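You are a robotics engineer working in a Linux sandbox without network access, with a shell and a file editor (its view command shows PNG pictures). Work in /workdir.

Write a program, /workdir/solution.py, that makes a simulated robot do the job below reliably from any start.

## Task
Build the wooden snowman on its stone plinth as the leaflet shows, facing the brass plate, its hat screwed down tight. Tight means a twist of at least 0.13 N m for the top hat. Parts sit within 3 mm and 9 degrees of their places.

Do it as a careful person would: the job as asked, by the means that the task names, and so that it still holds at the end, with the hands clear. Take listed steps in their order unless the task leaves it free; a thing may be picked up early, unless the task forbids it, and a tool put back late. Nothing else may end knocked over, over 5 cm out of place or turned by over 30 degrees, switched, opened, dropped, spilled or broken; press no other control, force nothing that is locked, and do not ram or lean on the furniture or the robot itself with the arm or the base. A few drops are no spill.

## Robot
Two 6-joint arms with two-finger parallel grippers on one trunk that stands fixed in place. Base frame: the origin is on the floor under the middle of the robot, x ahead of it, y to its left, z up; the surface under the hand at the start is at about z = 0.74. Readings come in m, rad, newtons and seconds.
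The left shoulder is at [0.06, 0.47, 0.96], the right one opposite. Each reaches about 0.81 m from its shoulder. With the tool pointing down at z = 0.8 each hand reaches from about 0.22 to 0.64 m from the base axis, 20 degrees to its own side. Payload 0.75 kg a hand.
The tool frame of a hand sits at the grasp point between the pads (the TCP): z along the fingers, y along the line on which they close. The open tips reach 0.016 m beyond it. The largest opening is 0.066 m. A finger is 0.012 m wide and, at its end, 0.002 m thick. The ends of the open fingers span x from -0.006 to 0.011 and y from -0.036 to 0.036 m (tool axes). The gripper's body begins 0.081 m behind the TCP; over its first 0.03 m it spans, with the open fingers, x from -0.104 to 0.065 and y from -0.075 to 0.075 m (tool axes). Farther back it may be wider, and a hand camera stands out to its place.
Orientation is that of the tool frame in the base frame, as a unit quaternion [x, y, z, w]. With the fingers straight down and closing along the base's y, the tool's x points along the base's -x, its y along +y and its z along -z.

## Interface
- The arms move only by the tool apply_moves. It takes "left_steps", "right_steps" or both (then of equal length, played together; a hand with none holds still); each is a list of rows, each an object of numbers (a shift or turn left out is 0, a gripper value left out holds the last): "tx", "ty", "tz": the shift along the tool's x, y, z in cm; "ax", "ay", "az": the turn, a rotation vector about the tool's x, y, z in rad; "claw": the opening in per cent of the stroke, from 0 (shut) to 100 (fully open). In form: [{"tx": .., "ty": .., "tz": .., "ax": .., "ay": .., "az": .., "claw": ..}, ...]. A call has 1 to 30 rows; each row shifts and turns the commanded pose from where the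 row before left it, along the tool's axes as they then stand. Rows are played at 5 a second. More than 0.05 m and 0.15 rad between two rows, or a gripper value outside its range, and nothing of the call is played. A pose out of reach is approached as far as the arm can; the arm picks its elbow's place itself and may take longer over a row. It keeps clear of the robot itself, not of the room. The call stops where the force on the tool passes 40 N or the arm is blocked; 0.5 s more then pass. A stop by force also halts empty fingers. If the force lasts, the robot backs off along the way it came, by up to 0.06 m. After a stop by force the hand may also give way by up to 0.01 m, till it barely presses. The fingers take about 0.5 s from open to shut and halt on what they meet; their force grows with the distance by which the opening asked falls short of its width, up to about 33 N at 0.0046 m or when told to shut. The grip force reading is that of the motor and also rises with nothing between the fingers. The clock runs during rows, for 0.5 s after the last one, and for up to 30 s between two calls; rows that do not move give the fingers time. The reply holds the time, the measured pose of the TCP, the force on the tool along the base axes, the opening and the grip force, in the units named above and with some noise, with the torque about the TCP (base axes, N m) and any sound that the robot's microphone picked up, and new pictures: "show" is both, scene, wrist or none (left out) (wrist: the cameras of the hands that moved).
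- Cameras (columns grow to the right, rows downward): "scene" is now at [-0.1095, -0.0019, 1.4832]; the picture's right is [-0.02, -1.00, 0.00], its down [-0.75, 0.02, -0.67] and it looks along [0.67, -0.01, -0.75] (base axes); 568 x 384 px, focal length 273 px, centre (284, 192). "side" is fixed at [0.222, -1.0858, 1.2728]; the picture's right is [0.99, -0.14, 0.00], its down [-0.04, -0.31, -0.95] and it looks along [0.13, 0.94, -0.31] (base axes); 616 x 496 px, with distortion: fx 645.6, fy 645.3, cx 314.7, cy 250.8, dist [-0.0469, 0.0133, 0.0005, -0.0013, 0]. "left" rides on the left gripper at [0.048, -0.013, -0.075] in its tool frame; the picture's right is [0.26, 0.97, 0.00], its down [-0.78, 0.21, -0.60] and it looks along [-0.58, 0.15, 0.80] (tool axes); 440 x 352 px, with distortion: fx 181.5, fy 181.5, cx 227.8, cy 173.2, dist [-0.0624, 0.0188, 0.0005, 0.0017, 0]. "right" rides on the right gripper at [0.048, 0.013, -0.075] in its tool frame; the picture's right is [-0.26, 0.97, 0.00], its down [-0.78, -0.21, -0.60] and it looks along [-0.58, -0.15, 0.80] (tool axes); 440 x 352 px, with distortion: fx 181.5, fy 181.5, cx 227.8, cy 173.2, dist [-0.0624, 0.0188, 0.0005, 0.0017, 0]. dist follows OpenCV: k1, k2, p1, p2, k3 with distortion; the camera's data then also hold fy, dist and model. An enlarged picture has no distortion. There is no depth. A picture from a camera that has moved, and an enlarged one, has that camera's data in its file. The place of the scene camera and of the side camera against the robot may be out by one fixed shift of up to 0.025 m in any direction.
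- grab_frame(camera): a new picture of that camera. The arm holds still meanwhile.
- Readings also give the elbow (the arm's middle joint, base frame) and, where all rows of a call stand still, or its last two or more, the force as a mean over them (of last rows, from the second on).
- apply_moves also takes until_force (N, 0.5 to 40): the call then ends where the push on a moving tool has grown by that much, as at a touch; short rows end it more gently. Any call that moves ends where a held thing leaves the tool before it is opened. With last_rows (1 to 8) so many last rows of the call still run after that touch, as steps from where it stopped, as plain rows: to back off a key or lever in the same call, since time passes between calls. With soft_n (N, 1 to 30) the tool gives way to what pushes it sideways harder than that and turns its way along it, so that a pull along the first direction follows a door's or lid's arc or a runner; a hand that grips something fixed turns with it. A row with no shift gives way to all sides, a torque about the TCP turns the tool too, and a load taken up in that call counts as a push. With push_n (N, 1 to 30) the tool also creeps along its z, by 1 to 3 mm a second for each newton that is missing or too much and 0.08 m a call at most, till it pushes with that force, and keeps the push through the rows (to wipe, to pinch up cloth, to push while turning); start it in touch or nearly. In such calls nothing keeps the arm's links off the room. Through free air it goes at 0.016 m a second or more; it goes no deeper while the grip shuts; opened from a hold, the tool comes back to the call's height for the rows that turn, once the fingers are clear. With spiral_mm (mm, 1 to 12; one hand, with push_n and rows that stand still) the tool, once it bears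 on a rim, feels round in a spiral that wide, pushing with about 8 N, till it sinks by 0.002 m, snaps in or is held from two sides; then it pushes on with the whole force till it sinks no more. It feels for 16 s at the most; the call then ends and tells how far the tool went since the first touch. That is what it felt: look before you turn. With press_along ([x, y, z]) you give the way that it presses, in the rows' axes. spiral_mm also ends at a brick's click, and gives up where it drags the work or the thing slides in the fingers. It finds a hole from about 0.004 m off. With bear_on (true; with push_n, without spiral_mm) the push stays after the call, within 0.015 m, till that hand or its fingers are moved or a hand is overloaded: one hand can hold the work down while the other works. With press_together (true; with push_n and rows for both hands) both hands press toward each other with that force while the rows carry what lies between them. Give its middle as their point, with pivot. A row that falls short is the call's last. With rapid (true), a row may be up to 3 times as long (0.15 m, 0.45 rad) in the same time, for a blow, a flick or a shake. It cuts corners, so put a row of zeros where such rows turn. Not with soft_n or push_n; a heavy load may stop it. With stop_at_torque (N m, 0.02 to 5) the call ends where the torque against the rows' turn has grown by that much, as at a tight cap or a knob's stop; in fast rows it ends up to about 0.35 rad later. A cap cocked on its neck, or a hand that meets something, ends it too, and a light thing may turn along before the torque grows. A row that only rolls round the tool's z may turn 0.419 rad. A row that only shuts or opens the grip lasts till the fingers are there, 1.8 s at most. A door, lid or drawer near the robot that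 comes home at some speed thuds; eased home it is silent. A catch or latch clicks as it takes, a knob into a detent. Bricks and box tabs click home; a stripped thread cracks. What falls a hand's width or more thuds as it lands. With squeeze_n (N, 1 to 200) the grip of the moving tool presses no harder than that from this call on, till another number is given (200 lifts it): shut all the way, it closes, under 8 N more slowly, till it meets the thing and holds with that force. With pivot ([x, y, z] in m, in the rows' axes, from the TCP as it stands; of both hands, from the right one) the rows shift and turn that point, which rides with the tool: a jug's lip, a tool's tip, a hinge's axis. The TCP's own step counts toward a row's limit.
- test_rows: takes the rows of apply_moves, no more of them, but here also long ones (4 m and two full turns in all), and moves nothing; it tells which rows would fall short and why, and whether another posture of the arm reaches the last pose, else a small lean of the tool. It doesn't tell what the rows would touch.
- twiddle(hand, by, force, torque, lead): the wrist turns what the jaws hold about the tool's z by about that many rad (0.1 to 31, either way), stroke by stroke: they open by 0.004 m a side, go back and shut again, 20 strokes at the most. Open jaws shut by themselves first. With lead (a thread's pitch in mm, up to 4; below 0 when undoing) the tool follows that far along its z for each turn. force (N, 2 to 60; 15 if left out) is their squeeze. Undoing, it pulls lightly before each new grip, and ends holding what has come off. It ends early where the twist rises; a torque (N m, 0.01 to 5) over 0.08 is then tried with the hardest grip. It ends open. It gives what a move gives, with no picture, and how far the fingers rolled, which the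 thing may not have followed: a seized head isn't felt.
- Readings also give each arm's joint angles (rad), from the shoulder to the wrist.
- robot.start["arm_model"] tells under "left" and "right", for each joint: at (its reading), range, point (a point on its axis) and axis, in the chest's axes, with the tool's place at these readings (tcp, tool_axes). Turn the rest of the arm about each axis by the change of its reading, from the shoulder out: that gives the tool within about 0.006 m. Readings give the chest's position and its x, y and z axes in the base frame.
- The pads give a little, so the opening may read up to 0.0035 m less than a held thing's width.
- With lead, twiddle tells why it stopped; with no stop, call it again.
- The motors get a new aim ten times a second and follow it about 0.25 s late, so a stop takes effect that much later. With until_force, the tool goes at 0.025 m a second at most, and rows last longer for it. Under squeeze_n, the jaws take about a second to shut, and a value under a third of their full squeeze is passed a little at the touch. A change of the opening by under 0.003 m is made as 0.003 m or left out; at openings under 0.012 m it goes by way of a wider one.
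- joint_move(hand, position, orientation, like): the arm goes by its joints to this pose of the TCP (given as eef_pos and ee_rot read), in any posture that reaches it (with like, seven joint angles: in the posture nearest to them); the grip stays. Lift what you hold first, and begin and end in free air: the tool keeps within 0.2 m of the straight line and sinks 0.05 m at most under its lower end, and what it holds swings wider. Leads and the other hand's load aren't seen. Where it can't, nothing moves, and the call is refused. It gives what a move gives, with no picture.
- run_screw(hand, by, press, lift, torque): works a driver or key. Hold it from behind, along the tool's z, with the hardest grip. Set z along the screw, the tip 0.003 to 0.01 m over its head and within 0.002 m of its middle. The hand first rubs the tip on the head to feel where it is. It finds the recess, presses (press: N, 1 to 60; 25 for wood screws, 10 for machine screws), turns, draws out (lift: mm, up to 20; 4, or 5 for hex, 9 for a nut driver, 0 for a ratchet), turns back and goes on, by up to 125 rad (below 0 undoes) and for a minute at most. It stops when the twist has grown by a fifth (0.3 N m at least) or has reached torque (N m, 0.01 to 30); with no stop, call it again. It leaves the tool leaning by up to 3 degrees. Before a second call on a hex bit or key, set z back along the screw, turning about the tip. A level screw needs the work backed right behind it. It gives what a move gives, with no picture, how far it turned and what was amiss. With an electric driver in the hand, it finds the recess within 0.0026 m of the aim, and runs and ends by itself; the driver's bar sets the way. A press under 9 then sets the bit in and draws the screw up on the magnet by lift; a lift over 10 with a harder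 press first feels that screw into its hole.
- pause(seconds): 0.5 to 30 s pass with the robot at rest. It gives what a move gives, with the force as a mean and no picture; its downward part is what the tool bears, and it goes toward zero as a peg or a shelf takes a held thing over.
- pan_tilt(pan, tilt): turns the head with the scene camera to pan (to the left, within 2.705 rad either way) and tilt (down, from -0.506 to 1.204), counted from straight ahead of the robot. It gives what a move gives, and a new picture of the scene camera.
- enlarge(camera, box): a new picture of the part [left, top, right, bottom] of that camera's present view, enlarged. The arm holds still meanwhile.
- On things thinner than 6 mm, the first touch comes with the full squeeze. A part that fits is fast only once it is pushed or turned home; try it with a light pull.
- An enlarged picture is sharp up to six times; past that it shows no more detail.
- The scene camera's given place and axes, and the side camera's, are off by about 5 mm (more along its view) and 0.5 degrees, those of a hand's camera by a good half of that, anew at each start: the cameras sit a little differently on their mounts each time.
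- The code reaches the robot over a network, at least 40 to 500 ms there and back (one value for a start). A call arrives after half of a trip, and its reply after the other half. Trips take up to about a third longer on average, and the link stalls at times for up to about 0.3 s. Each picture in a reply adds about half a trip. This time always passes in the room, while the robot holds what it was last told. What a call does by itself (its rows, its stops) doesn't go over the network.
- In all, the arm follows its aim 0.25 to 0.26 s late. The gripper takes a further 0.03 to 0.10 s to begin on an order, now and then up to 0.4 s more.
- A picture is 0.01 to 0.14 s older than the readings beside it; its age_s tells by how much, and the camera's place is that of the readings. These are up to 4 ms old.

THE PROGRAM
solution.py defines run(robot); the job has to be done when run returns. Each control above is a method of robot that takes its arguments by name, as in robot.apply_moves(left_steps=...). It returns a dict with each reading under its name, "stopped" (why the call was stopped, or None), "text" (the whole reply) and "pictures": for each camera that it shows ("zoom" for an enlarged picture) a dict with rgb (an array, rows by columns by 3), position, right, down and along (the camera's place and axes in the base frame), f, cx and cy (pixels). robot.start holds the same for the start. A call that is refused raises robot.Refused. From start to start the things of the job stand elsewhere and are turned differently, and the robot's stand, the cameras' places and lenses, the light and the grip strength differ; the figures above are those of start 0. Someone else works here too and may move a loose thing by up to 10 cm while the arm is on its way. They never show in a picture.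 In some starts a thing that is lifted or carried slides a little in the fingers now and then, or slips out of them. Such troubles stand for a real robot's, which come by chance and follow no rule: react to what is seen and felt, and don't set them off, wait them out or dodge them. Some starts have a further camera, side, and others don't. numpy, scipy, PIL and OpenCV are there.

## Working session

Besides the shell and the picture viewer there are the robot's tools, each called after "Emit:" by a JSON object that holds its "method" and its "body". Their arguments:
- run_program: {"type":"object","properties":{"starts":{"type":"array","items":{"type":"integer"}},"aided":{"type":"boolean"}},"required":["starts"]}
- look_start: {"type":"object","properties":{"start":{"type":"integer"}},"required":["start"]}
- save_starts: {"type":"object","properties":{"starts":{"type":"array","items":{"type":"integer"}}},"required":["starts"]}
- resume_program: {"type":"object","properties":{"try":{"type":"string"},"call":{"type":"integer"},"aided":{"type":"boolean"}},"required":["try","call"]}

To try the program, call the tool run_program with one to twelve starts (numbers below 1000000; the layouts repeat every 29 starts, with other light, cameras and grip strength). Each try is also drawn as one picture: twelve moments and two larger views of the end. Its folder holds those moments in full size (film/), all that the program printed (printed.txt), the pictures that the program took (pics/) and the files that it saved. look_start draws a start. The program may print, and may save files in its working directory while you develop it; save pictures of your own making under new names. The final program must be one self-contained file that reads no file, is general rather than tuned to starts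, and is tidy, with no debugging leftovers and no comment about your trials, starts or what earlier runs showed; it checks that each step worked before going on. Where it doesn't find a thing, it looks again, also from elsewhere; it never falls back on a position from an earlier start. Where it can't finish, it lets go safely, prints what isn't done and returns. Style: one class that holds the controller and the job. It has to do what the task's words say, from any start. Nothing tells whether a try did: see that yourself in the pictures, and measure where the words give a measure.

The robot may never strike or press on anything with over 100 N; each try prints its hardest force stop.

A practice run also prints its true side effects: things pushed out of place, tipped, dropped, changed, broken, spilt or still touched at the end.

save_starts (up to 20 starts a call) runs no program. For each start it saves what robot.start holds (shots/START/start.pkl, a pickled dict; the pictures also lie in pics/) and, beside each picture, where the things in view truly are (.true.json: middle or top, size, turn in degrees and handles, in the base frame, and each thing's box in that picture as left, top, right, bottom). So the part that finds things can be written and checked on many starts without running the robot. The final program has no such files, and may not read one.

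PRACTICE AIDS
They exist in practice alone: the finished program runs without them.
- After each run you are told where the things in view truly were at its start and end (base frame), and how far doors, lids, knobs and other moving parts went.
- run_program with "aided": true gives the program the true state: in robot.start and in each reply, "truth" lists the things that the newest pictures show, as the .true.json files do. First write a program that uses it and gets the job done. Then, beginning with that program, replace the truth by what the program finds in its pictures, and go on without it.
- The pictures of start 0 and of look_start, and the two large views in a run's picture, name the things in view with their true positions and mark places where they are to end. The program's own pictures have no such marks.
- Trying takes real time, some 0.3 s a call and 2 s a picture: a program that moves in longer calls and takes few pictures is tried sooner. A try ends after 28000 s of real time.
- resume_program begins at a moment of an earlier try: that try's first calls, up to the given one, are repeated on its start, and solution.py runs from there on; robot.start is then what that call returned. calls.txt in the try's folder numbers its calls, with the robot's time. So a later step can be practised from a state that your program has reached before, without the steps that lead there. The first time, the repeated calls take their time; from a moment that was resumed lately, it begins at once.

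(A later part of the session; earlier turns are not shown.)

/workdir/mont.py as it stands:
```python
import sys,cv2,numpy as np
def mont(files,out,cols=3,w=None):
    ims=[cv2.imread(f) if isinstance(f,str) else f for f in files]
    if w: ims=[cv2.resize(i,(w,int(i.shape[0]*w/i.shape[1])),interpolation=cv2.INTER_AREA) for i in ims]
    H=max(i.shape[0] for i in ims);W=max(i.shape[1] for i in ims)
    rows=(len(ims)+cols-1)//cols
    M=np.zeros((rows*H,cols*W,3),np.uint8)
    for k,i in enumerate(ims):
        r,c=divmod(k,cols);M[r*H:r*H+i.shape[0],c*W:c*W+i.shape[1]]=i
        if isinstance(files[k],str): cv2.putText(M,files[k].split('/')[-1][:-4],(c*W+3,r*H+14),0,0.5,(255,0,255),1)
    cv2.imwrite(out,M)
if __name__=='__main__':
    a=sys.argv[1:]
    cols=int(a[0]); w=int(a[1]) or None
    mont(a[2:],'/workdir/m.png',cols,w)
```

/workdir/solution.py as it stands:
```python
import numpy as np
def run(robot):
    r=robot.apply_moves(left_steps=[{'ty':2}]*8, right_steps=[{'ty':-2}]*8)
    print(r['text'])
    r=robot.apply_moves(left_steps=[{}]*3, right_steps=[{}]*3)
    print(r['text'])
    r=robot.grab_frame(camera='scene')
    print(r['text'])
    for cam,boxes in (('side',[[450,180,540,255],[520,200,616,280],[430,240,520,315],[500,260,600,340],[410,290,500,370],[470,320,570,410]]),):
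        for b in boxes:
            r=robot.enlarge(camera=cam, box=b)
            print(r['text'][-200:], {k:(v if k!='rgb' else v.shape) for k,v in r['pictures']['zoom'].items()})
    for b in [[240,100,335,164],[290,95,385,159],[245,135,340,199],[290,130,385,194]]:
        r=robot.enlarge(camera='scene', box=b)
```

View /workdir/m2.png

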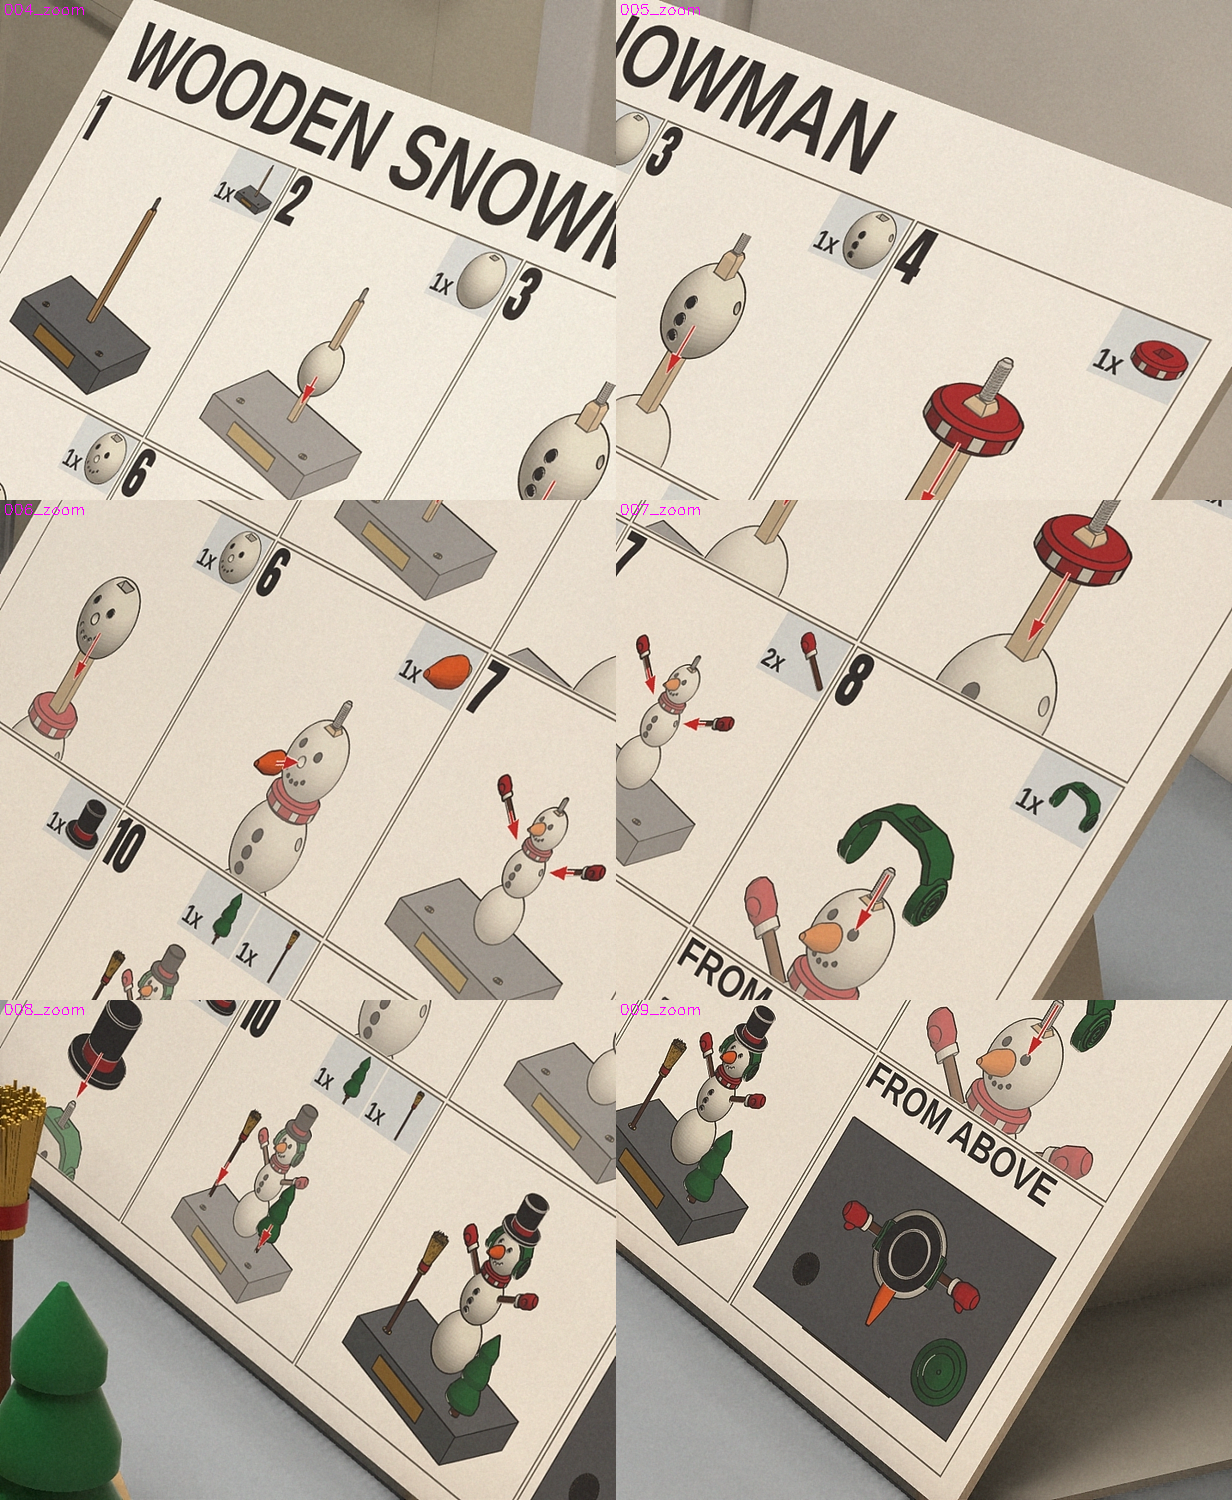

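View /workdir/m.png

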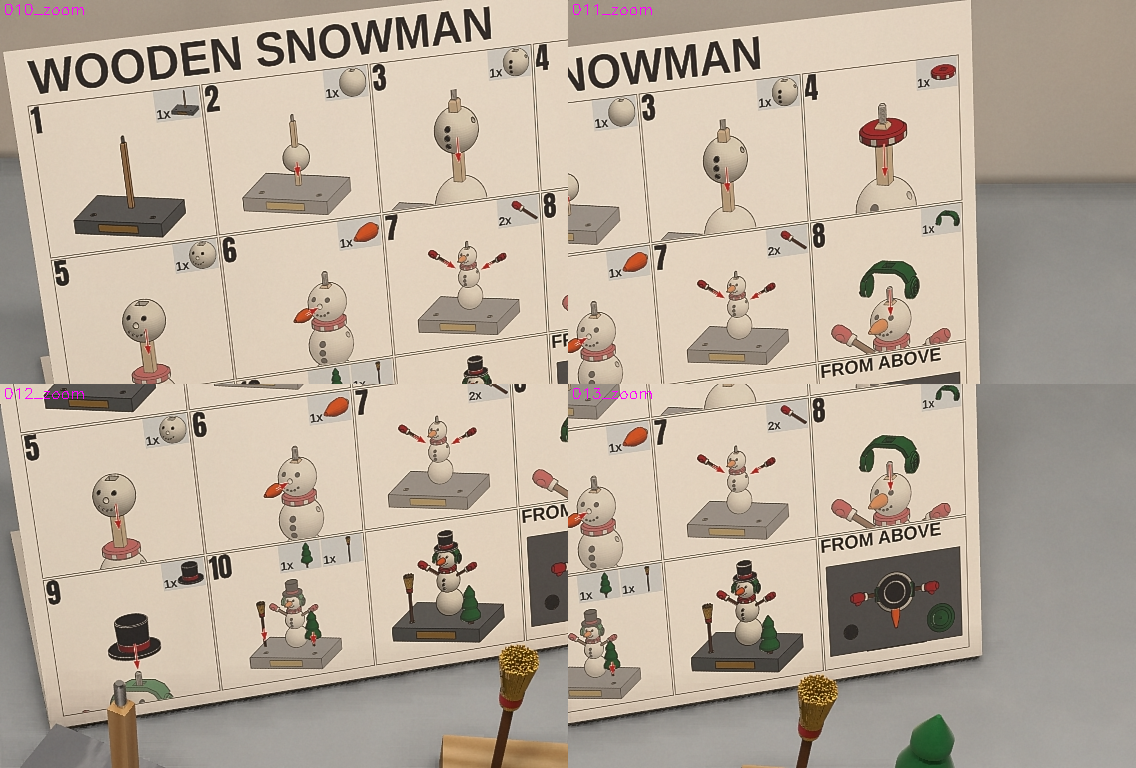

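View /workdir/runs/004_start2/pics/000_side.png

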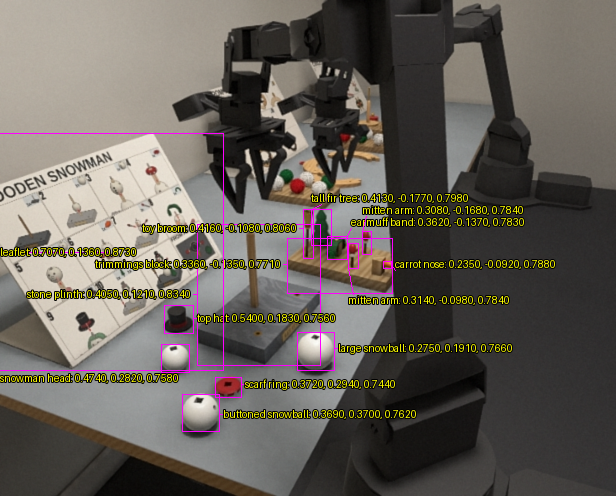

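```bash
mkdir -p /workdir/dev && cd /workdir && cat > dev/base.py <<'E'
import numpy as np, cv2, time, pickle, os
from scipy.spatial.transform import Rotation as Rot
np.set_printoptions(precision=4, suppress=True, linewidth=160)
def rv(v): return cv2.Rodrigues(np.asarray(v,float).reshape(3))[0]
def logr(R): return Rot.from_matrix(R).as_rotvec()
def rx(a): return rv([a,0,0])
def ry(a): return rv([0,a,0])
def rz(a): return rv([0,0,a])
def pose(R=np.eye(3),p=(0,0,0)):
    T=np.eye(4);T[:3,:3]=R;T[:3,3]=p;return T
def inv(T): return pose(T[:3,:3].T,-T[:3,:3].T@T[:3,3])
def unit(v): v=np.asarray(v,float); return v/np.linalg.norm(v)
def xf(T,P): return np.asarray(P,float)@T[:3,:3].T+T[:3,3]
DOWN=np.diag([-1.,1,-1])
def hand_pose(r,h): return pose(Rot.from_quat(r[h+'_ee_rot']).as_matrix(),r[h+'_eef_pos'])
def cam_pose(p):
    R=np.array([p['right'],p['down'],p['along']],float).T
    u,_,vt=np.linalg.svd(R); return pose(u@vt,p['position'])
def proj(p,T,P):
    Q=xf(inv(T),P); x=Q[...,0]/Q[...,2]; y=Q[...,1]/Q[...,2]
    if p.get('dist') is not None:
        k1,k2,p1,p2,k3=p['dist']; r2=x*x+y*y; k=1+k1*r2+k2*r2**2+k3*r2**3
        x,y=x*k+2*p1*x*y+p2*(r2+2*x*x), y*k+p1*(r2+2*y*y)+2*p2*x*y
    return np.stack([p['f']*x+p['cx'],p.get('fy',p['f'])*y+p['cy']],-1)
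SIDE={'left':1,'right':-1}
def fk(h,q,allf=False):
    s=SIDE[h]; q0,q1,q3,q4,q5,q6=q
    T=pose(rz(-s*q0),[0.06,0.47*s,0.96]); F=[T]
    T=T@pose(ry(q1)); F.append(T)
    T=T@pose(ry(q3-np.pi/2),[0.05955,0,0.3]); F.append(T)
    T=T@pose(rx(-s*q4),[0.2,0,0]); F.append(T)
    T=T@pose(ry(q5),[0.1,0,0]); F.append(T)
    T=T@pose(rx(-s*q6)@ry(np.pi/2),[0.19974,0,0]); F.append(T)
    return F if allf else T
def qof(r,h): return np.delete(np.array(r[h+'_joint angles']),2)
LIM=np.array([[-3.054,3.054],[-1.815,1.2217],[0.035,3.107],[-3.054,3.054],[-1.8326,2.199],[-3.054,3.054]])
def ik(h,T):
    s=SIDE[h]; w=T[:3,3]-0.19974*T[:3,2]-[0.06,0.47*s,0.96]
    hd=np.arctan2(w[1],w[0]); r=np.hypot(w[0],w[1]); d=np.hypot(r,w[2]); a=np.hypot(0.3,0.05955); b=0.3
    if d>a+b-1e-4 or d<0.05: return []
    up=np.arctan2(w[2],r)+np.arccos((a*a+d*d-b*b)/(2*a*d))
    q1=np.pi/2-up-np.arctan2(0.05955,0.3)
    pitch=np.arctan2(a*np.sin(up)-w[2],r-a*np.cos(up)); q3=pitch+np.pi/2-q1
    M=(rz(hd)@ry(pitch)).T@T[:3,:3]@ry(-np.pi/2); out=[]
    for sg in (1,-1):
        q5=sg*np.arccos(np.clip(M[0,0],-1,1))
        q4=np.arctan2(sg*M[1,0],-sg*M[2,0]); q6=np.arctan2(sg*M[0,1],sg*M[0,2])
        out.append(np.array([-s*hd,q1,q3,-s*q4,q5,-s*q6]))
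    return out
def rows_between(A,B,step=0.03,turn=0.12,n=None):
    D=inv(A)@B; w=logr(D[:3,:3])
    n=n or max(1,int(np.ceil(max(np.linalg.norm(D[:3,3])/step,np.linalg.norm(w)/turn))))
    rows=[]
    for i in range(n):
        t=rv(w*i/n).T@D[:3,3]/n*100
        rows.append(dict(tx=t[0],ty=t[1],tz=t[2],ax=w[0]/n,ay=w[1]/n,az=w[2]/n))
    return [{k:float(v) for k,v in r.items()} for r in rows]
E
cat > t2.py <<'E'
import sys; sys.path.insert(0,'dev')
from base import *
for s in range(20):
    r=pickle.load(open(f'shots/{s}/start.pkl','rb'))
    o=[]
    for h in ('left','right'):
        T=fk(h,qof(r,h)); M=hand_pose(r,h); D=inv(M)@T
        assert np.abs(ik(h,T)[0]-qof(r,h)).max()<1e-6
        C=inv(M)@cam_pose(r['pictures'][h])
        o+= [np.round(D[:3,3]*1000,1), np.round(C[:3,3]*1000,1),np.round(np.degrees(logr(C[:3,:3])),1), r['pictures'][h]['f'],r['pictures'][h]['rgb'].shape[:2]]
    p=r['pictures']['scene']
    print(s,*o[1:5],o[6],p['position'],p['f'],p['rgb'].shape[:2],r['head pan, tilt'],p.get('dist'), np.round(r['left_eef_pos'][2],2))
print(r['pictures']['left'].keys(), type(r['left_eef_pos']))
E
python3 t2.py
cat > dev/e1.py <<'E'
def run(robot):
    print(os.getcwd(), os.listdir('.'), os.path.exists('/workdir/dev/base.py'))
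    r=robot.start; p0=np.array(r['left_eef_pos']); R0=hand_pose(r,'left')[:3,:3]
    def show(tag,r): 
        T=hand_pose(r,'left'); print(tag, round(r['time'],1),(T[:3,3]-p0)*1000, np.degrees(logr(T[:3,:3]@R0.T)), r['left_force'], r['stopped'])
    for i in range(8):
        r=robot.apply_moves(left_steps=[{'ty':0.1}]); show('y+1',r)
    r=robot.pause(seconds=3); show('pause',r)
    for i in range(8):
        r=robot.apply_moves(left_steps=[{'ty':-0.1}]); show('y-1',r)
    for i in range(8):
        r=robot.apply_moves(left_steps=[{'tz':-0.2}]); show('up2',r)
    for i in range(8):
        r=robot.apply_moves(left_steps=[{'tz':0.2}]); show('down2',r)
    for i in range(6):
        r=robot.apply_moves(left_steps=[{'tx':0.2}]); show('x-2',r)
    for i in range(4):
        r=robot.apply_moves(left_steps=[{'ay':0.01}]); show('ay',r)
    for i in range(4):
        r=robot.apply_moves(left_steps=[{'az':0.01}]); show('az',r)
    print(r.keys())
    r=robot.test_rows(left_steps=[{'tx':-60}]); print(r)
E
cat dev/base.py dev/e1.py > solution.py
```

```text
0 [ 49.5 -12.4 -74.8] [-31.2 -24.1  72.4] 181.5 (352, 440) [ 48.   12.4 -74.2] [-0.1095 -0.0019  1.4832] 272.6 (384, 568) [-0.019, 0.843] None 1.08
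1 [ 47.9 -12.9 -75. ] [-31.2 -24.   72.4] 181.5 (352, 440) [ 48.3  12.9 -74.5] [-0.106   0.0115  1.489 ] 265.4 (384, 568) [0.113, 0.784] None 0.97
2 [ 49.  -13.2 -74.8] [-31.2 -23.9  72.4] 181.5 (352, 440) [ 47.9  12.7 -74.6] [-0.1215  0.0235  1.4724] 255.3 (384, 568) [0.269, 0.958] None 1.01
3 [ 48.  -12.3 -74.8] [-31.4 -23.9  72.4] 181.5 (352, 440) [ 47.8  12.2 -73.7] [-0.1157  0.009   1.4759] 218.0 (384, 568) [0.098, 0.92] None 1.06
4 [ 47.8 -12.1 -74.9] [-31.2 -24.   72.4] 181.5 (352, 440) [ 48.6  12.6 -74.4] [-0.1264  0.0107  1.4651] 266.4 (384, 568) [0.131, 1.044] None 1.06
5 [ 47.7 -12.7 -75. ] [-31.2 -24.   72.5] 181.5 (352, 440) [ 48.7  13.  -74.3] [-0.1278  0.0274  1.4675] 258.1 (384, 568) [0.333, 1.014] None 1.08
6 [ 48.4 -13.4 -75. ] [-31.2 -23.8  72.4] 181.5 (352, 440) [ 48.1  13.1 -74.4] [-0.1253  0.0245  1.469 ] 281.1 (384, 568) [0.291, 0.997] None 1.08
7 [ 48.6 -13.3 -74.8] [-31.2 -24.   72.4] 181.5 (352, 440) [ 47.9  13.1 -74.4] [-0.1147 -0.0139  1.4778] 276.0 (384, 568) [-0.148, 0.899] None 0.97
8 [ 47.5 -12.7 -75. ] [-31.2 -23.9  72.5] 181.5 (352, 440) [ 48.6  12.9 -74.3] [-0.1258  0.0023  1.4652] 248.2 (384, 568) [0.03, 1.044] None 1.09
9 [ 47.5 -13.3 -74.9] [-31.2 -23.8  72.4] 181.5 (352, 440) [ 48.2  13.2 -74.3] [-0.1152  0.0117  1.4768] 260.5 (384, 568) [0.126, 0.909] None 1.07
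10 [ 48.2 -12.  -74.8] [-31.1 -23.8  72.4] 181.5 (352, 440) [ 48.5  12.4 -74.5] [-0.1168  0.0098  1.4747] 262.7 (384, 568) [0.108, 0.932] None 1.04
11 [ 48.2 -13.5 -75.1] [-31.2 -23.9  72.5] 181.5 (352, 440) [ 48.1  13.2 -74.4] [-0.1172 -0.0085  1.4741] 230.9 (384, 568) [-0.094, 0.939] None 1.06
12 [ 48.8 -13.  -74. ] [-31.1 -24.   72.4] 181.5 (352, 440) [ 48.6  13.1 -74.3] [-0.1133  0.0025  1.4782] 267.1 (384, 568) [0.026, 0.894] None 1.04
13 [ 48.7 -12.5 -75.1] [-31.3 -23.9  72.4] 181.5 (352, 440) [ 47.8  12.4 -74.7] [-0.122  -0.012   1.4695] 244.6 (384, 568) [-0.14, 0.991] None 0.97
14 [ 48.8 -13.5 -74.8] [-31.2 -24.   72.5] 181.5 (352, 440) [ 47.8  13.  -74.1] [-0.1143  0.0229  1.4805] 285.2 (384, 568) [0.243, 0.871] None 1.09
15 [ 48.1 -13.4 -75. ] [-31.2 -24.   72.5] 181.5 (352, 440) [ 48.3  13.1 -74.1] [-0.1239  0.0312  1.4725] 222.3 (384, 568) [0.36, 0.956] None 1.09
16 [ 47.4 -12.4 -75.1] [-31.2 -23.9  72.5] 181.5 (352, 440) [ 48.5  12.7 -74.5] [-0.1092 -0.0124  1.4846] 214.4 (384, 568) [-0.126, 0.827] None 1.05
17 [ 48.6 -13.6 -75. ] [-31.1 -24.   72.3] 181.5 (352, 440) [ 48.1  13.2 -74.4] [-0.1132 -0.0071  1.4786] 227.5 (384, 568) [-0.075, 0.89] None 1.01
18 [ 48.8 -13.  -75. ] [-31.1 -23.9  72.6] 181.5 (352, 440) [ 47.7  12.6 -74.3] [-0.1079  0.0031  1.4854] 245.3 (384, 568) [0.031, 0.82] None 1.03
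19 [ 48.1 -12.1 -75. ] [-31.2 -24.   72.4] 181.5 (352, 440) [ 48.4  12.4 -74.6] [-0.1175  0.0159  1.475 ] 245.0 (384, 568) [0.176, 0.929] None 1.09
dict_keys(['position', 'right', 'down', 'along', 'f', 'cx', 'cy', 'fy', 'dist', 'model', 'age_s', 'rgb']) <class 'list'>
```

Emit:
{"method": "run_program", "body": {"starts": [2]}}

```text
start 2: the program ran to its end; ended at 44 s after 48 calls; force stops 0; side effects: none; picture: runs/005_start2/film.png
truly, at the start (base frame, m): stone plinth middle [0.405, 0.121, 0.834], turned -94.0 degrees; large snowball middle [0.275, 0.191, 0.766], turned -101.0 degrees; buttoned snowball middle [0.369, 0.37, 0.762], turned 13.0 degrees; snowman head middle [0.474, 0.282, 0.758], turned 48.0 degrees; scarf ring middle [0.372, 0.294, 0.744], turned -160.0 degrees; earmuff band middle [0.362, -0.137, 0.783], turned -95.0 degrees; carrot nose middle [0.235, -0.092, 0.788], turned -95.0 degrees; mitten arm middle [0.314, -0.098, 0.784], turned -95.0 degrees; mitten arm middle [0.308, -0.168, 0.784], turned -95.0 degrees; toy broom middle [0.416, -0.108, 0.806], turned -95.0 degrees; tall fir tree middle [0.413, -0.177, 0.798], turned -95.0 degrees; top hat middle [0.54, 0.183, 0.756], turned -75.0 degrees; trimmings block middle [0.336, -0.135, 0.771], turned -95.0 degrees; leaflet middle [0.707, 0.136, 0.873], turned -92.0 degrees
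truly, at the end (base frame, m): stone plinth middle [0.405, 0.121, 0.834], turned -94.0 degrees; large snowball middle [0.275, 0.191, 0.766], turned -101.0 degrees; buttoned snowball middle [0.369, 0.37, 0.762], turned 13.0 degrees; snowman head middle [0.474, 0.282, 0.758], turned 48.0 degrees; scarf ring middle [0.372, 0.294, 0.744], turned -160.0 degrees; earmuff band middle [0.362, -0.137, 0.783], turned -95.0 degrees; carrot nose middle [0.235, -0.092, 0.788], turned -95.0 degrees; mitten arm middle [0.314, -0.098, 0.784], turned -95.0 degrees; mitten arm middle [0.308, -0.168, 0.784], turned -95.0 degrees; toy broom middle [0.416, -0.108, 0.806], turned -95.0 degrees; tall fir tree middle [0.413, -0.177, 0.798], turned -95.0 degrees; top hat middle [0.54, 0.183, 0.756], turned -75.0 degrees; trimmings block middle [0.336, -0.135, 0.771], turned -95.0 degrees; leaflet middle [0.707, 0.136, 0.873], turned -92.0 degrees
ne
up2 24.4 [-0.3  1.3 13.1] [0.2295 0.3435 0.0002] [-9.8, 8.0, -7.6] None
down2 25.3 [-0.3  1.2 13.3] [0.2295 0.3435 0.0002] [-3.3, 3.2, -2.4] None
down2 26.2 [ 0.1  0.6 13.2] [0.1148 0.2291 0.0003] [-1.6, 1.9, 0.9] None
down2 27.1 [ 1.  -0.2 12.8] [-0.1147 -0.1145  0.0001] [7.5, -5.4, 7.7] None
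down2 27.9 [ 1.  -0.4 10.8] [-0.1147 -0.1145  0.0001] [6.2, -5.3, 7.1] None
down2 28.8 [ 0.9 -0.2  9.3] [-0.1147 -0.1145  0.0001] [4.5, -4.8, 6.9] None
down2 29.7 [0.9 0.  7.2] [-0.1147 -0.1145  0.0001] [6.6, -5.1, 7.4] None
down2 30.6 [0.9 0.2 5. ] [-0.1147 -0.1145  0.0001] [6.2, -5.1, 6.6] None
down2 31.4 [ 0.7 -0.1  3.2] [-0.2293 -0.1144  0.0007] [5.8, -5.3, 5.7] None
x-2 32.3 [-0.4  0.2  1.7] [-0.1146  0.0001  0.0006] [7.8, -5.4, 6.8] None
x-2 33.3 [-2.2 -0.2 -0.4] [0.1148 0.2291 0.0003] [10.5, -8.3, 6.1] None
x-2 34.2 [-4.   0.4 -3.2] [0.3443 0.5726 0.0006] [11.9, -9.6, 6.4] None
x-2 35.0 [-5.6 -0.3 -4.6] [ 0.5736  0.6869 -0.0001] [13.2, -10.6, 5.3] None
x-2 35.9 [-7.8 -0.4 -6.8] [0.6884 0.9159 0.0002] [14.7, -12.7, 4.8] None
x-2 36.8 [-10.   -0.8  -7.4] [0.8036 1.0299 0.1147] [16.9, -13.0, 4.7] None
ay 37.6 [-10.5  -0.9  -7.1] [0.8036 1.0299 0.1147] [11.1, -9.3, 1.1] None
ay 38.5 [-12.6  -0.4  -6.9] [0.8041 1.6027 0.117 ] [0.5, -0.8, -4.5] None
ay 39.4 [-13.6   0.5  -6. ] [0.8046 2.1753 0.1193] [-6.4, 5.1, -9.0] None
ay 40.2 [-14.    0.1  -3.3] [0.6903 2.4045 0.1207] [-7.9, 7.8, -7.9] None
az 41.1 [-14.1   0.1  -3. ] [ 0.4585  2.636  -0.45  ] [-9.2, 7.0, -7.7] None
az 41.9 [-13.6   0.5  -2.5] [ 0.3417  2.6379 -0.9076] [-2.3, 0.7, -1.7] None
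az 42.8 [-13.5   0.4  -2.4] [ 0.3402  2.6429 -1.3672] [-2.9, 1.6, -2.5] None
az 43.6 [-13.4   0.4  -2.3] [ 0.3367  2.6455 -2.055 ] [-3.0, 2.1, -2.2] None
dict_keys(['stopped', 'text', 'time', 'left_eef_pos', 'left_ee_rot', 'left_force', 'left_wrist_torque', 'left_grip_width', 'left_gripper_force', 'left_joint angles', 'left_elbow', 'right_eef_pos', 'right_ee_rot', 'right_force', 'right_wrist_torque', 'right_grip_width', 'right_gripper_force', 'right_joint angles', 'right_elbow', "left joints allow a turn about the tool's z of", 'chest position', 'chest axes', 'head pan, tilt', 'pictures'])
{'stopped': None, 'text': 'left hand would fall short: row 1 (row 1: the arm is stretched; short by 0.435 m and 0.0 rad; no clear posture reaches the last pose from here)', 'left hand would fall short': 'row 1 (row 1: the arm is stretched; short by 0.435 m and 0.0 rad; no clear posture reaches the last pose from here)', 'pictures': {}}
```

```bash
cd /workdir; cat $(ls -d runs/* | tail -1)/printed.txt | cut -c1-900
```

```text
/workdir/runs/005_start2 ['.link', 'solution.py', 'printed.txt', 'pics'] True
y+1 0.8 [-0.2 -0.2  0. ] [ 0.0006 -0.0005  0.1146] [1.9, -2.7, 1.2] None
y+1 1.7 [ 0.2  0.4 -0.1] [0.0001 0.1146 0.0005] [4.4, -4.6, 1.3] None
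y+1 2.6 [ 0.8  1.5 -0.7] [0.0007 0.1141 0.115 ] [8.6, -9.1, 6.2] None
y+1 3.5 [ 0.7  1.9 -1. ] [0.1154 0.2286 0.1149] [9.8, -9.4, 4.2] None
y+1 4.3 [ 0.4  2.6 -1.8] [0.2301 0.3431 0.1148] [10.2, -9.5, 5.4] None
y+1 5.2 [ 0.8  3.7 -2.4] [0.2302 0.4576 0.1153] [10.1, -8.9, 4.1] None
y+1 6.0 [ 0.5  4.9 -3. ] [0.3449 0.5721 0.1152] [11.5, -10.2, 5.1] None
y+1 6.9 [ 1.1  5.8 -3.8] [0.4595 0.572  0.1146] [12.0, -11.5, 6.1] None
pause 10.6 [ 0.3  6.5 -4.9] [0.5742 0.6864 0.1145] [10.5, -9.9, 3.0] None
y-1 11.4 [ 0.2  6.6 -4.9] [0.5742 0.6864 0.1145] [6.7, -6.5, 0.9] None
y-1 12.3 [ 0.2  6.6 -4.9] [0.5742 0.6864 0.1145] [3.2, -1.4, -1.4] None
y-1 13.2 [ 0.2  6.5 -4.7] [0.5742 0.6864 0.1145] [-1.9, 2.2, -5.1] None
y-1 14.0 [-0.1  6.  -4.5] [0.4595 0.572  0.1146] [-5.0, 5.9, -5.8] None
y-1 14.9 [-0.5  5.2 -4. ] [0.4595 0.572  0.1146] [-5.9, 6.1, -5.4] None
y-1 15.8 [-0.7  4.7 -3.7] [0.4595 0.572  0.1146] [-8.0, 7.6, -7.4] None
y-1 16.7 [-0.6  3.3 -2.3] [0.2302 0.4576 0.1153] [-9.0, 9.6, -8.8] None
y-1 17.5 [-0.5  2.2 -1.3] [0.1148 0.2291 0.0003] [-11.7, 9.8, -7.8] None
up2 18.4 [-0.5  1.9  0.5] [0.1148 0.2291 0.0003] [-9.9, 10.4, -9.4] None
up2 19.2 [-0.2  1.4  3. ] [0.0001 0.1146 0.0005] [-11.0, 10.4, -8.4] None
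up2 20.1 [-0.7  1.4  4.1] [0.1149 0.3436 0.0008] [-8.9, 9.6, -7.9] None
up2 21.0 [-0.4  1.7  5.3] [0.1149 0.3436 0.0008] [-9.8, 9.0, -8.2] None
up2 21.8 [-0.4  1.5  7.6] [0.1149 0.3436 0.0008] [-9.9, 9.1, -7.7] None
up2 22.7 [-0.6  1.5  9.1] [0.2296 0.4581 0.0007] [-9.5, 9.0, -9.1] None
up2 23.6 [-0.2  1.2 11.4] [0.2295 0.3435 0.0002] [-10.3, 9.3, -8.9] None
up2 24.4 [-0.3  1.3 13.1] [0.2295 0.3435 0.0002] [-9.8, 8.0, -7.6] None
down2 25.3 [-0.3  1.2 13.3] [0.2295 0.3435 0.0002] [-3.3, 3.2, -2.4] None
down2 26.2 [ 0.1  0.6 13.2] [0.1148 0.2291 0.0003] [-1.6, 1.9, 0.9] None
down2 27.1 [ 1.  -0.2 12.8] [-0.1147 -0.1145  0.0001] [7.5, -5.4, 7.7] None
down2 27.9 [ 1.  -0.4 10.8] [-0.1147 -0.1145  0.0001] [6.2, -5.3, 7.1] None
down2 28.8 [ 0.9 -0.2  9.3] [-0.1147 -0.1145  0.0001] [4.5, -4.8, 6.9] None
down2 29.7 [0.9 0.  7.2] [-0.1147 -0.1145  0.0001] [6.6, -5.1, 7.4] None
down2 30.6 [0.9 0.2 5. ] [-0.1147 -0.1145  0.0001] [6.2, -5.1, 6.6] None
down2 31.4 [ 0.7 -0.1  3.2] [-0.2293 -0.1144  0.0007] [5.8, -5.3, 5.7] None
x-2 32.3 [-0.4  0.2  1.7] [-0.1146  0.0001  0.0006] [7.8, -5.4, 6.8] None
x-2 33.3 [-2.2 -0.2 -0.4] [0.1148 0.2291 0.0003] [10.5, -8.3, 6.1] None
x-2 34.2 [-4.   0.4 -3.2] [0.3443 0.5726 0.0006] [11.9, -9.6, 6.4] None
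x-2 35.0 [-5.6 -0.3 -4.6] [ 0.5736  0.6869 -0.0001] [13.2, -10.6, 5.3] None
x-2 35.9 [-7.8 -0.4 -6.8] [0.6884 0.9159 0.0002] [14.7, -12.7, 4.8] None
x-2 36.8 [-10.   -0.8  -7.4] [0.8036 1.0299 0.1147] [16.9, -13.0, 4.7] None
ay 37.6 [-10.5  -0.9  -7.1] [0.8036 1.0299 0.1147] [11.1, -9.3, 1.1] None
ay 38.5 [-12.6  -0.4  -6.9] [0.8041 1.6027 0.117 ] [0.5, -0.8, -4.5] None
ay 39.4 [-13.6   0.5  -6. ] [0.8046 2.1753 0.1193] [-6.4, 5.1, -9.0] None
ay 40.2 [-14.    0.1  -3.3] [0.6903 2.4045 0.1207] [-7.9, 7.8, -7.9] None
az 41.1 [-14.1   0.1  -3. ] [ 0.4585  2.636  -0.45  ] [-9.2, 7.0, -7.7] None
az 41.9 [-13.6   0.5  -2.5] [ 0.3417  2.6379 -0.9076] [-2.3, 0.7, -1.7] None
az 42.8 [-13.5   0.4  -2.4] [ 0.3402  2.6429 -1.3672] [-2.9, 1.6, -2.5] None
az 43.6 [-13.4   0.4  -2.3] [ 0.3367  2.6455 -2.055 ] [-3.0, 2.1, -2.2] None
dict_keys(['stopped', 'text', 'time', 'left_eef_pos', 'left_ee_rot', 'left_force', 'left_wrist_torque', 'left_grip_width', 'left_gripper_force', 'left_joint angles', 'left_elbow', 'right_eef_pos', 'right_ee_rot', 'right_force', 'right_wrist_torque', 'right_grip_width', 'right_gripper_force', 'right_joint angles', 'right_elbow', "left joints allow a turn about the tool's z of", 'chest position', 'chest axes', 'head pan, tilt', 'pictures'])
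{'stopped': None, 'text': 'left hand would fall short: row 1 (row 1: the arm is stretched; short by 0.435 m and 0.0 rad; no clear posture reaches the last pose from here)', 'left hand would fall short': 'row 1 (row 1: the arm is stretched; short by 0.435 m and 0.0 rad; no clear posture reaches the last pose from here)', 'pictures': {}}
```

```bash
cd /workdir; cat > dev/ctl.py <<'E'
class Dev:
    def __init__(s,robot):
        s.robot=robot; s.r=robot.start; s.cmd={h:hand_pose(s.r,h) for h in SIDE}; s.log=[]; s.pics=[]
        s.truth={}
        s.note(robot.start)
        s.mount={h:pose(rv(np.radians([-31.2*SIDE[h],-23.95,72.42*SIDE[h]])),[0.0482,-0.0128*SIDE[h],-0.0747]) for h in SIDE}
    def note(s,r):
        if 'time' in r: s.r=r
        if r.get('truth'):
            s.things=r['truth']
            for t in r['truth']:
                s.truth[t['name']]=t
        s.log.append(({k:v for k,v in r.items() if k!='pictures'},{h:s.cmd[h].copy() for h in SIDE}))
        return r
    def go(s,h,T,claw=None,step=0.03,turn=0.12,hold=0,**kw):
        rows=rows_between(s.cmd[h],T,step,turn)+[{}]*hold
        if claw is not None: rows[0]['claw']=claw
        while rows:
            r=s.robot.apply_moves(**{h+'_steps':rows[:30]},**kw); rows=rows[30:]
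            if r['stopped']: print('STOP',r['stopped'])
        s.cmd[h]=T.copy()
        return s.note(r)
    def jump(s,h,T):
        r=s.robot.joint_move(hand=h,position=[float(x) for x in T[:3,3]],orientation=[float(x) for x in Rot.from_matrix(T[:3,:3]).as_quat()])
        s.cmd[h]=T.copy(); return s.note(r)
    def snap(s,c,tag=''):
        r=s.note(s.robot.grab_frame(camera=c)); p=r['pictures'][c]; s.keep(p,c,tag); return p
    def keep(s,p,c,tag):
        s.pics.append(dict(p,cam=c,tag=tag,r={k:v for k,v in s.r.items() if k!='pictures'},cmd={h:s.cmd[h].copy() for h in SIDE}))
    def zoom(s,c,uv,k,tag=''):
        H,W=s.robot.start['pictures'][c]['rgb'].shape[:2] if c in s.robot.start['pictures'] else (352,440)
        w,hh=W/k/2,H/k/2; u=np.clip(uv[0],w,W-w); v=np.clip(uv[1],hh,H-hh)
        r=s.note(s.robot.enlarge(camera=c,box=[int(round(x)) for x in (u-w,v-hh,u+w,v+hh)])); p=r['pictures']['zoom']; s.keep(p,c,tag); return p
    def save(s): pickle.dump((s.log,s.pics),open('data.pkl','wb'))
def tool(p,yaw=0,tilt=0):
    return pose(rz(np.radians(yaw))@ry(-np.radians(tilt))@DOWN,p)
E
cat > dev/e2.py <<'E'
def run(robot):
    d=Dev(robot); tr=d.truth
    P=np.array(tr['stone plinth']['centre']); P[2]=0.80
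    d.go('right',tool([0.3,-0.3,1.05]))
    for off,yaw,tilt in [((-0.08,0,0.2),0,0),((-0.08,0.08,0.2),-45,0),((0,0.1,0.2),-90,0),((0.08,0.08,0.2),-135,0),((-0.04,0.12,0.15),-70,25),((-0.12,0.06,0.12),-25,25),((-0.1,-0.06,0.2),30,0),((0.0,0.0,0.22),0,-25),((0.0,0.0,0.22),-60,-25)]:
        T=tool(P+off,yaw,tilt); print(off,yaw,tilt,[np.round(q,2) for q in ik('left',T)[:1]])
        d.go('left',T,hold=5); p=d.snap('left','plinth'); 
        d.zoom('left',proj(p,cam_pose(p),P+[0,0,0.0]),1.8,'plinthz')
    d.go('left',tool([0.3,0.3,1.05]))
    d.snap('scene')
    P=np.array(tr['trimmings block']['centre']); P[2]=0.78
    for off,yaw,tilt in [((-0.08,0,0.2),0,0),((-0.08,-0.08,0.18),45,0),((0,-0.1,0.18),90,0),((0.08,-0.08,0.2),135,0),((0.0,-0.15,0.1),90,30),((0.0,0.0,0.2),60,-25)]:
        T=tool(P+off,yaw,tilt); print(off,yaw,tilt,[np.round(q,2) for q in ik('right',T)[:1]])
        d.go('right',T,hold=5); p=d.snap('right','block'); 
        d.zoom('right',proj(p,cam_pose(p),P+[0,0,0.0]),1.8,'blockz')
    d.save()
E
cat dev/base.py dev/ctl.py dev/e2.py > solution.py
```

```text
(no output)
```

Emit:
{"method": "run_program", "body": {"starts": [2], "aided": true}}

```text
start 2: the program ran to its end; ended at 57 s after 48 calls; force stops 0; side effects: none; picture: runs/006_start2/film.png
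truly, at the start (base frame, m): stone plinth middle [0.405, 0.121, 0.834], turned -94.0 degrees; large snowball middle [0.275, 0.191, 0.766], turned -101.0 degrees; buttoned snowball middle [0.369, 0.37, 0.762], turned 13.0 degrees; snowman head middle [0.474, 0.282, 0.758], turned 48.0 degrees; scarf ring middle [0.372, 0.294, 0.744], turned -160.0 degrees; earmuff band middle [0.362, -0.137, 0.783], turned -95.0 degrees; carrot nose middle [0.235, -0.092, 0.788], turned -95.0 degrees; mitten arm middle [0.314, -0.098, 0.784], turned -95.0 degrees; mitten arm middle [0.308, -0.168, 0.784], turned -95.0 degrees; toy broom middle [0.416, -0.108, 0.806], turned -95.0 degrees; tall fir tree middle [0.413, -0.177, 0.798], turned -95.0 degrees; top hat middle [0.54, 0.183, 0.756], turned -75.0 degrees; trimmings block middle [0.336, -0.135, 0.771], turned -95.0 degrees; leaflet middle [0.707, 0.136, 0.873], turned -92.0 degrees
truly, at the end (base frame, m): stone plinth middle [0.405, 0.121, 0.834], turned -94.0 degrees; large snowball middle [0.275, 0.191, 0.766], turned -101.0 degrees; buttoned snowball middle [0.369, 0.37, 0.762], turned 13.0 degrees; snowman head middle [0.474, 0.282, 0.758], turned 48.0 degrees; scarf ring middle [0.372, 0.294, 0.744], turned -160.0 degrees; earmuff band middle [0.362, -0.137, 0.783], turned -95.0 degrees; carrot nose middle [0.235, -0.092, 0.788], turned -95.0 degrees; mitten arm middle [0.314, -0.098, 0.784], turned -95.0 degrees; mitten arm middle [0.308, -0.168, 0.784], turned -95.0 degrees; toy broom middle [0.416, -0.108, 0.806], turned -95.0 degrees; tall fir tree middle [0.413, -0.177, 0.798], turned -95.0 degrees; top hat middle [0.54, 0.183, 0.756], turned -75.0 degrees; trimmings block middle [0.336, -0.135, 0.771],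 turned -95.0 degrees; big white pom-pom middle [0.53, -0.457, 0.778], turned -90.0 degrees
(-0.08, 0, 0.2) 0 0 [array([0.92, 0.28, 1.4 , 0.  , 1.46, 0.92])]
(-0.08, 0.08, 0.2) -45 0 [array([0.79, 0.08, 1.68, 0.  , 1.39, 0.01])]
(0, 0.1, 0.2) -90 0 [array([ 0.63,  0.24,  1.46, -0.  ,  1.44, -0.95])]
(0.08, 0.08, 0.2) -135 0 [array([ 0.56,  0.53,  1.  , -0.  ,  1.61, -1.79])]
(-0.04, 0.12, 0.15) -70 25 [array([ 0.5 , -0.05,  2.07,  0.39,  0.82, -0.95])]
(-0.12, 0.06, 0.12) -25 25 [array([ 1.04, -0.06,  2.2 , -0.4 ,  0.67,  0.87])]
(-0.1, -0.06, 0.2) 30 0 [array([1.03, 0.42, 1.18, 0.  , 1.54, 1.55])]
(0.0, 0.0, 0.22) 0 -25 [array([0.68, 0.88, 0.37, 0.34, 2.21, 0.84])]
(0.0, 0.0, 0.22) -60 -25 []
(-0.08, 0, 0.2) 0 0 [array([1.04, 0.13, 1.68, 0.  , 1.33, 1.04])]
(-0.08, -0.08, 0.18) 45 0 [array([ 0.92, -0.06,  1.99,  0.  ,  1.22,  0.13])]
(0, -0.1, 0.18) 90 0 [array([ 0.71,  0.06,  1.83, -0.  ,  1.25, -0.87])]
(0.08, -0.08, 0.2) 135 0 [array([ 0.62,  0.29,  1.45, -0.  ,  1.4 , -1.73])]
(0.0, -0.15, 0.1) 90 30 [array([ 0.3 ,  0.03,  2.29,  0.73,  0.8 , -1.79])]
(0.0, 0.0, 0.2) 60 -25 [array([ 0.91,  0.6 ,  1.02, -0.06,  1.96, -0.15])]
```

```bash
cd /workdir; R=$(ls -d runs/* | tail -1); echo $R; python3 mont.py 4 400 $(ls $R/pics/*.png | tail -n +5 | head -16); cp m.png m2.png; python3 mont.py 4 400 $(ls $R/pics/*.png | tail -n +21)
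```

```text
runs/006_start2
```

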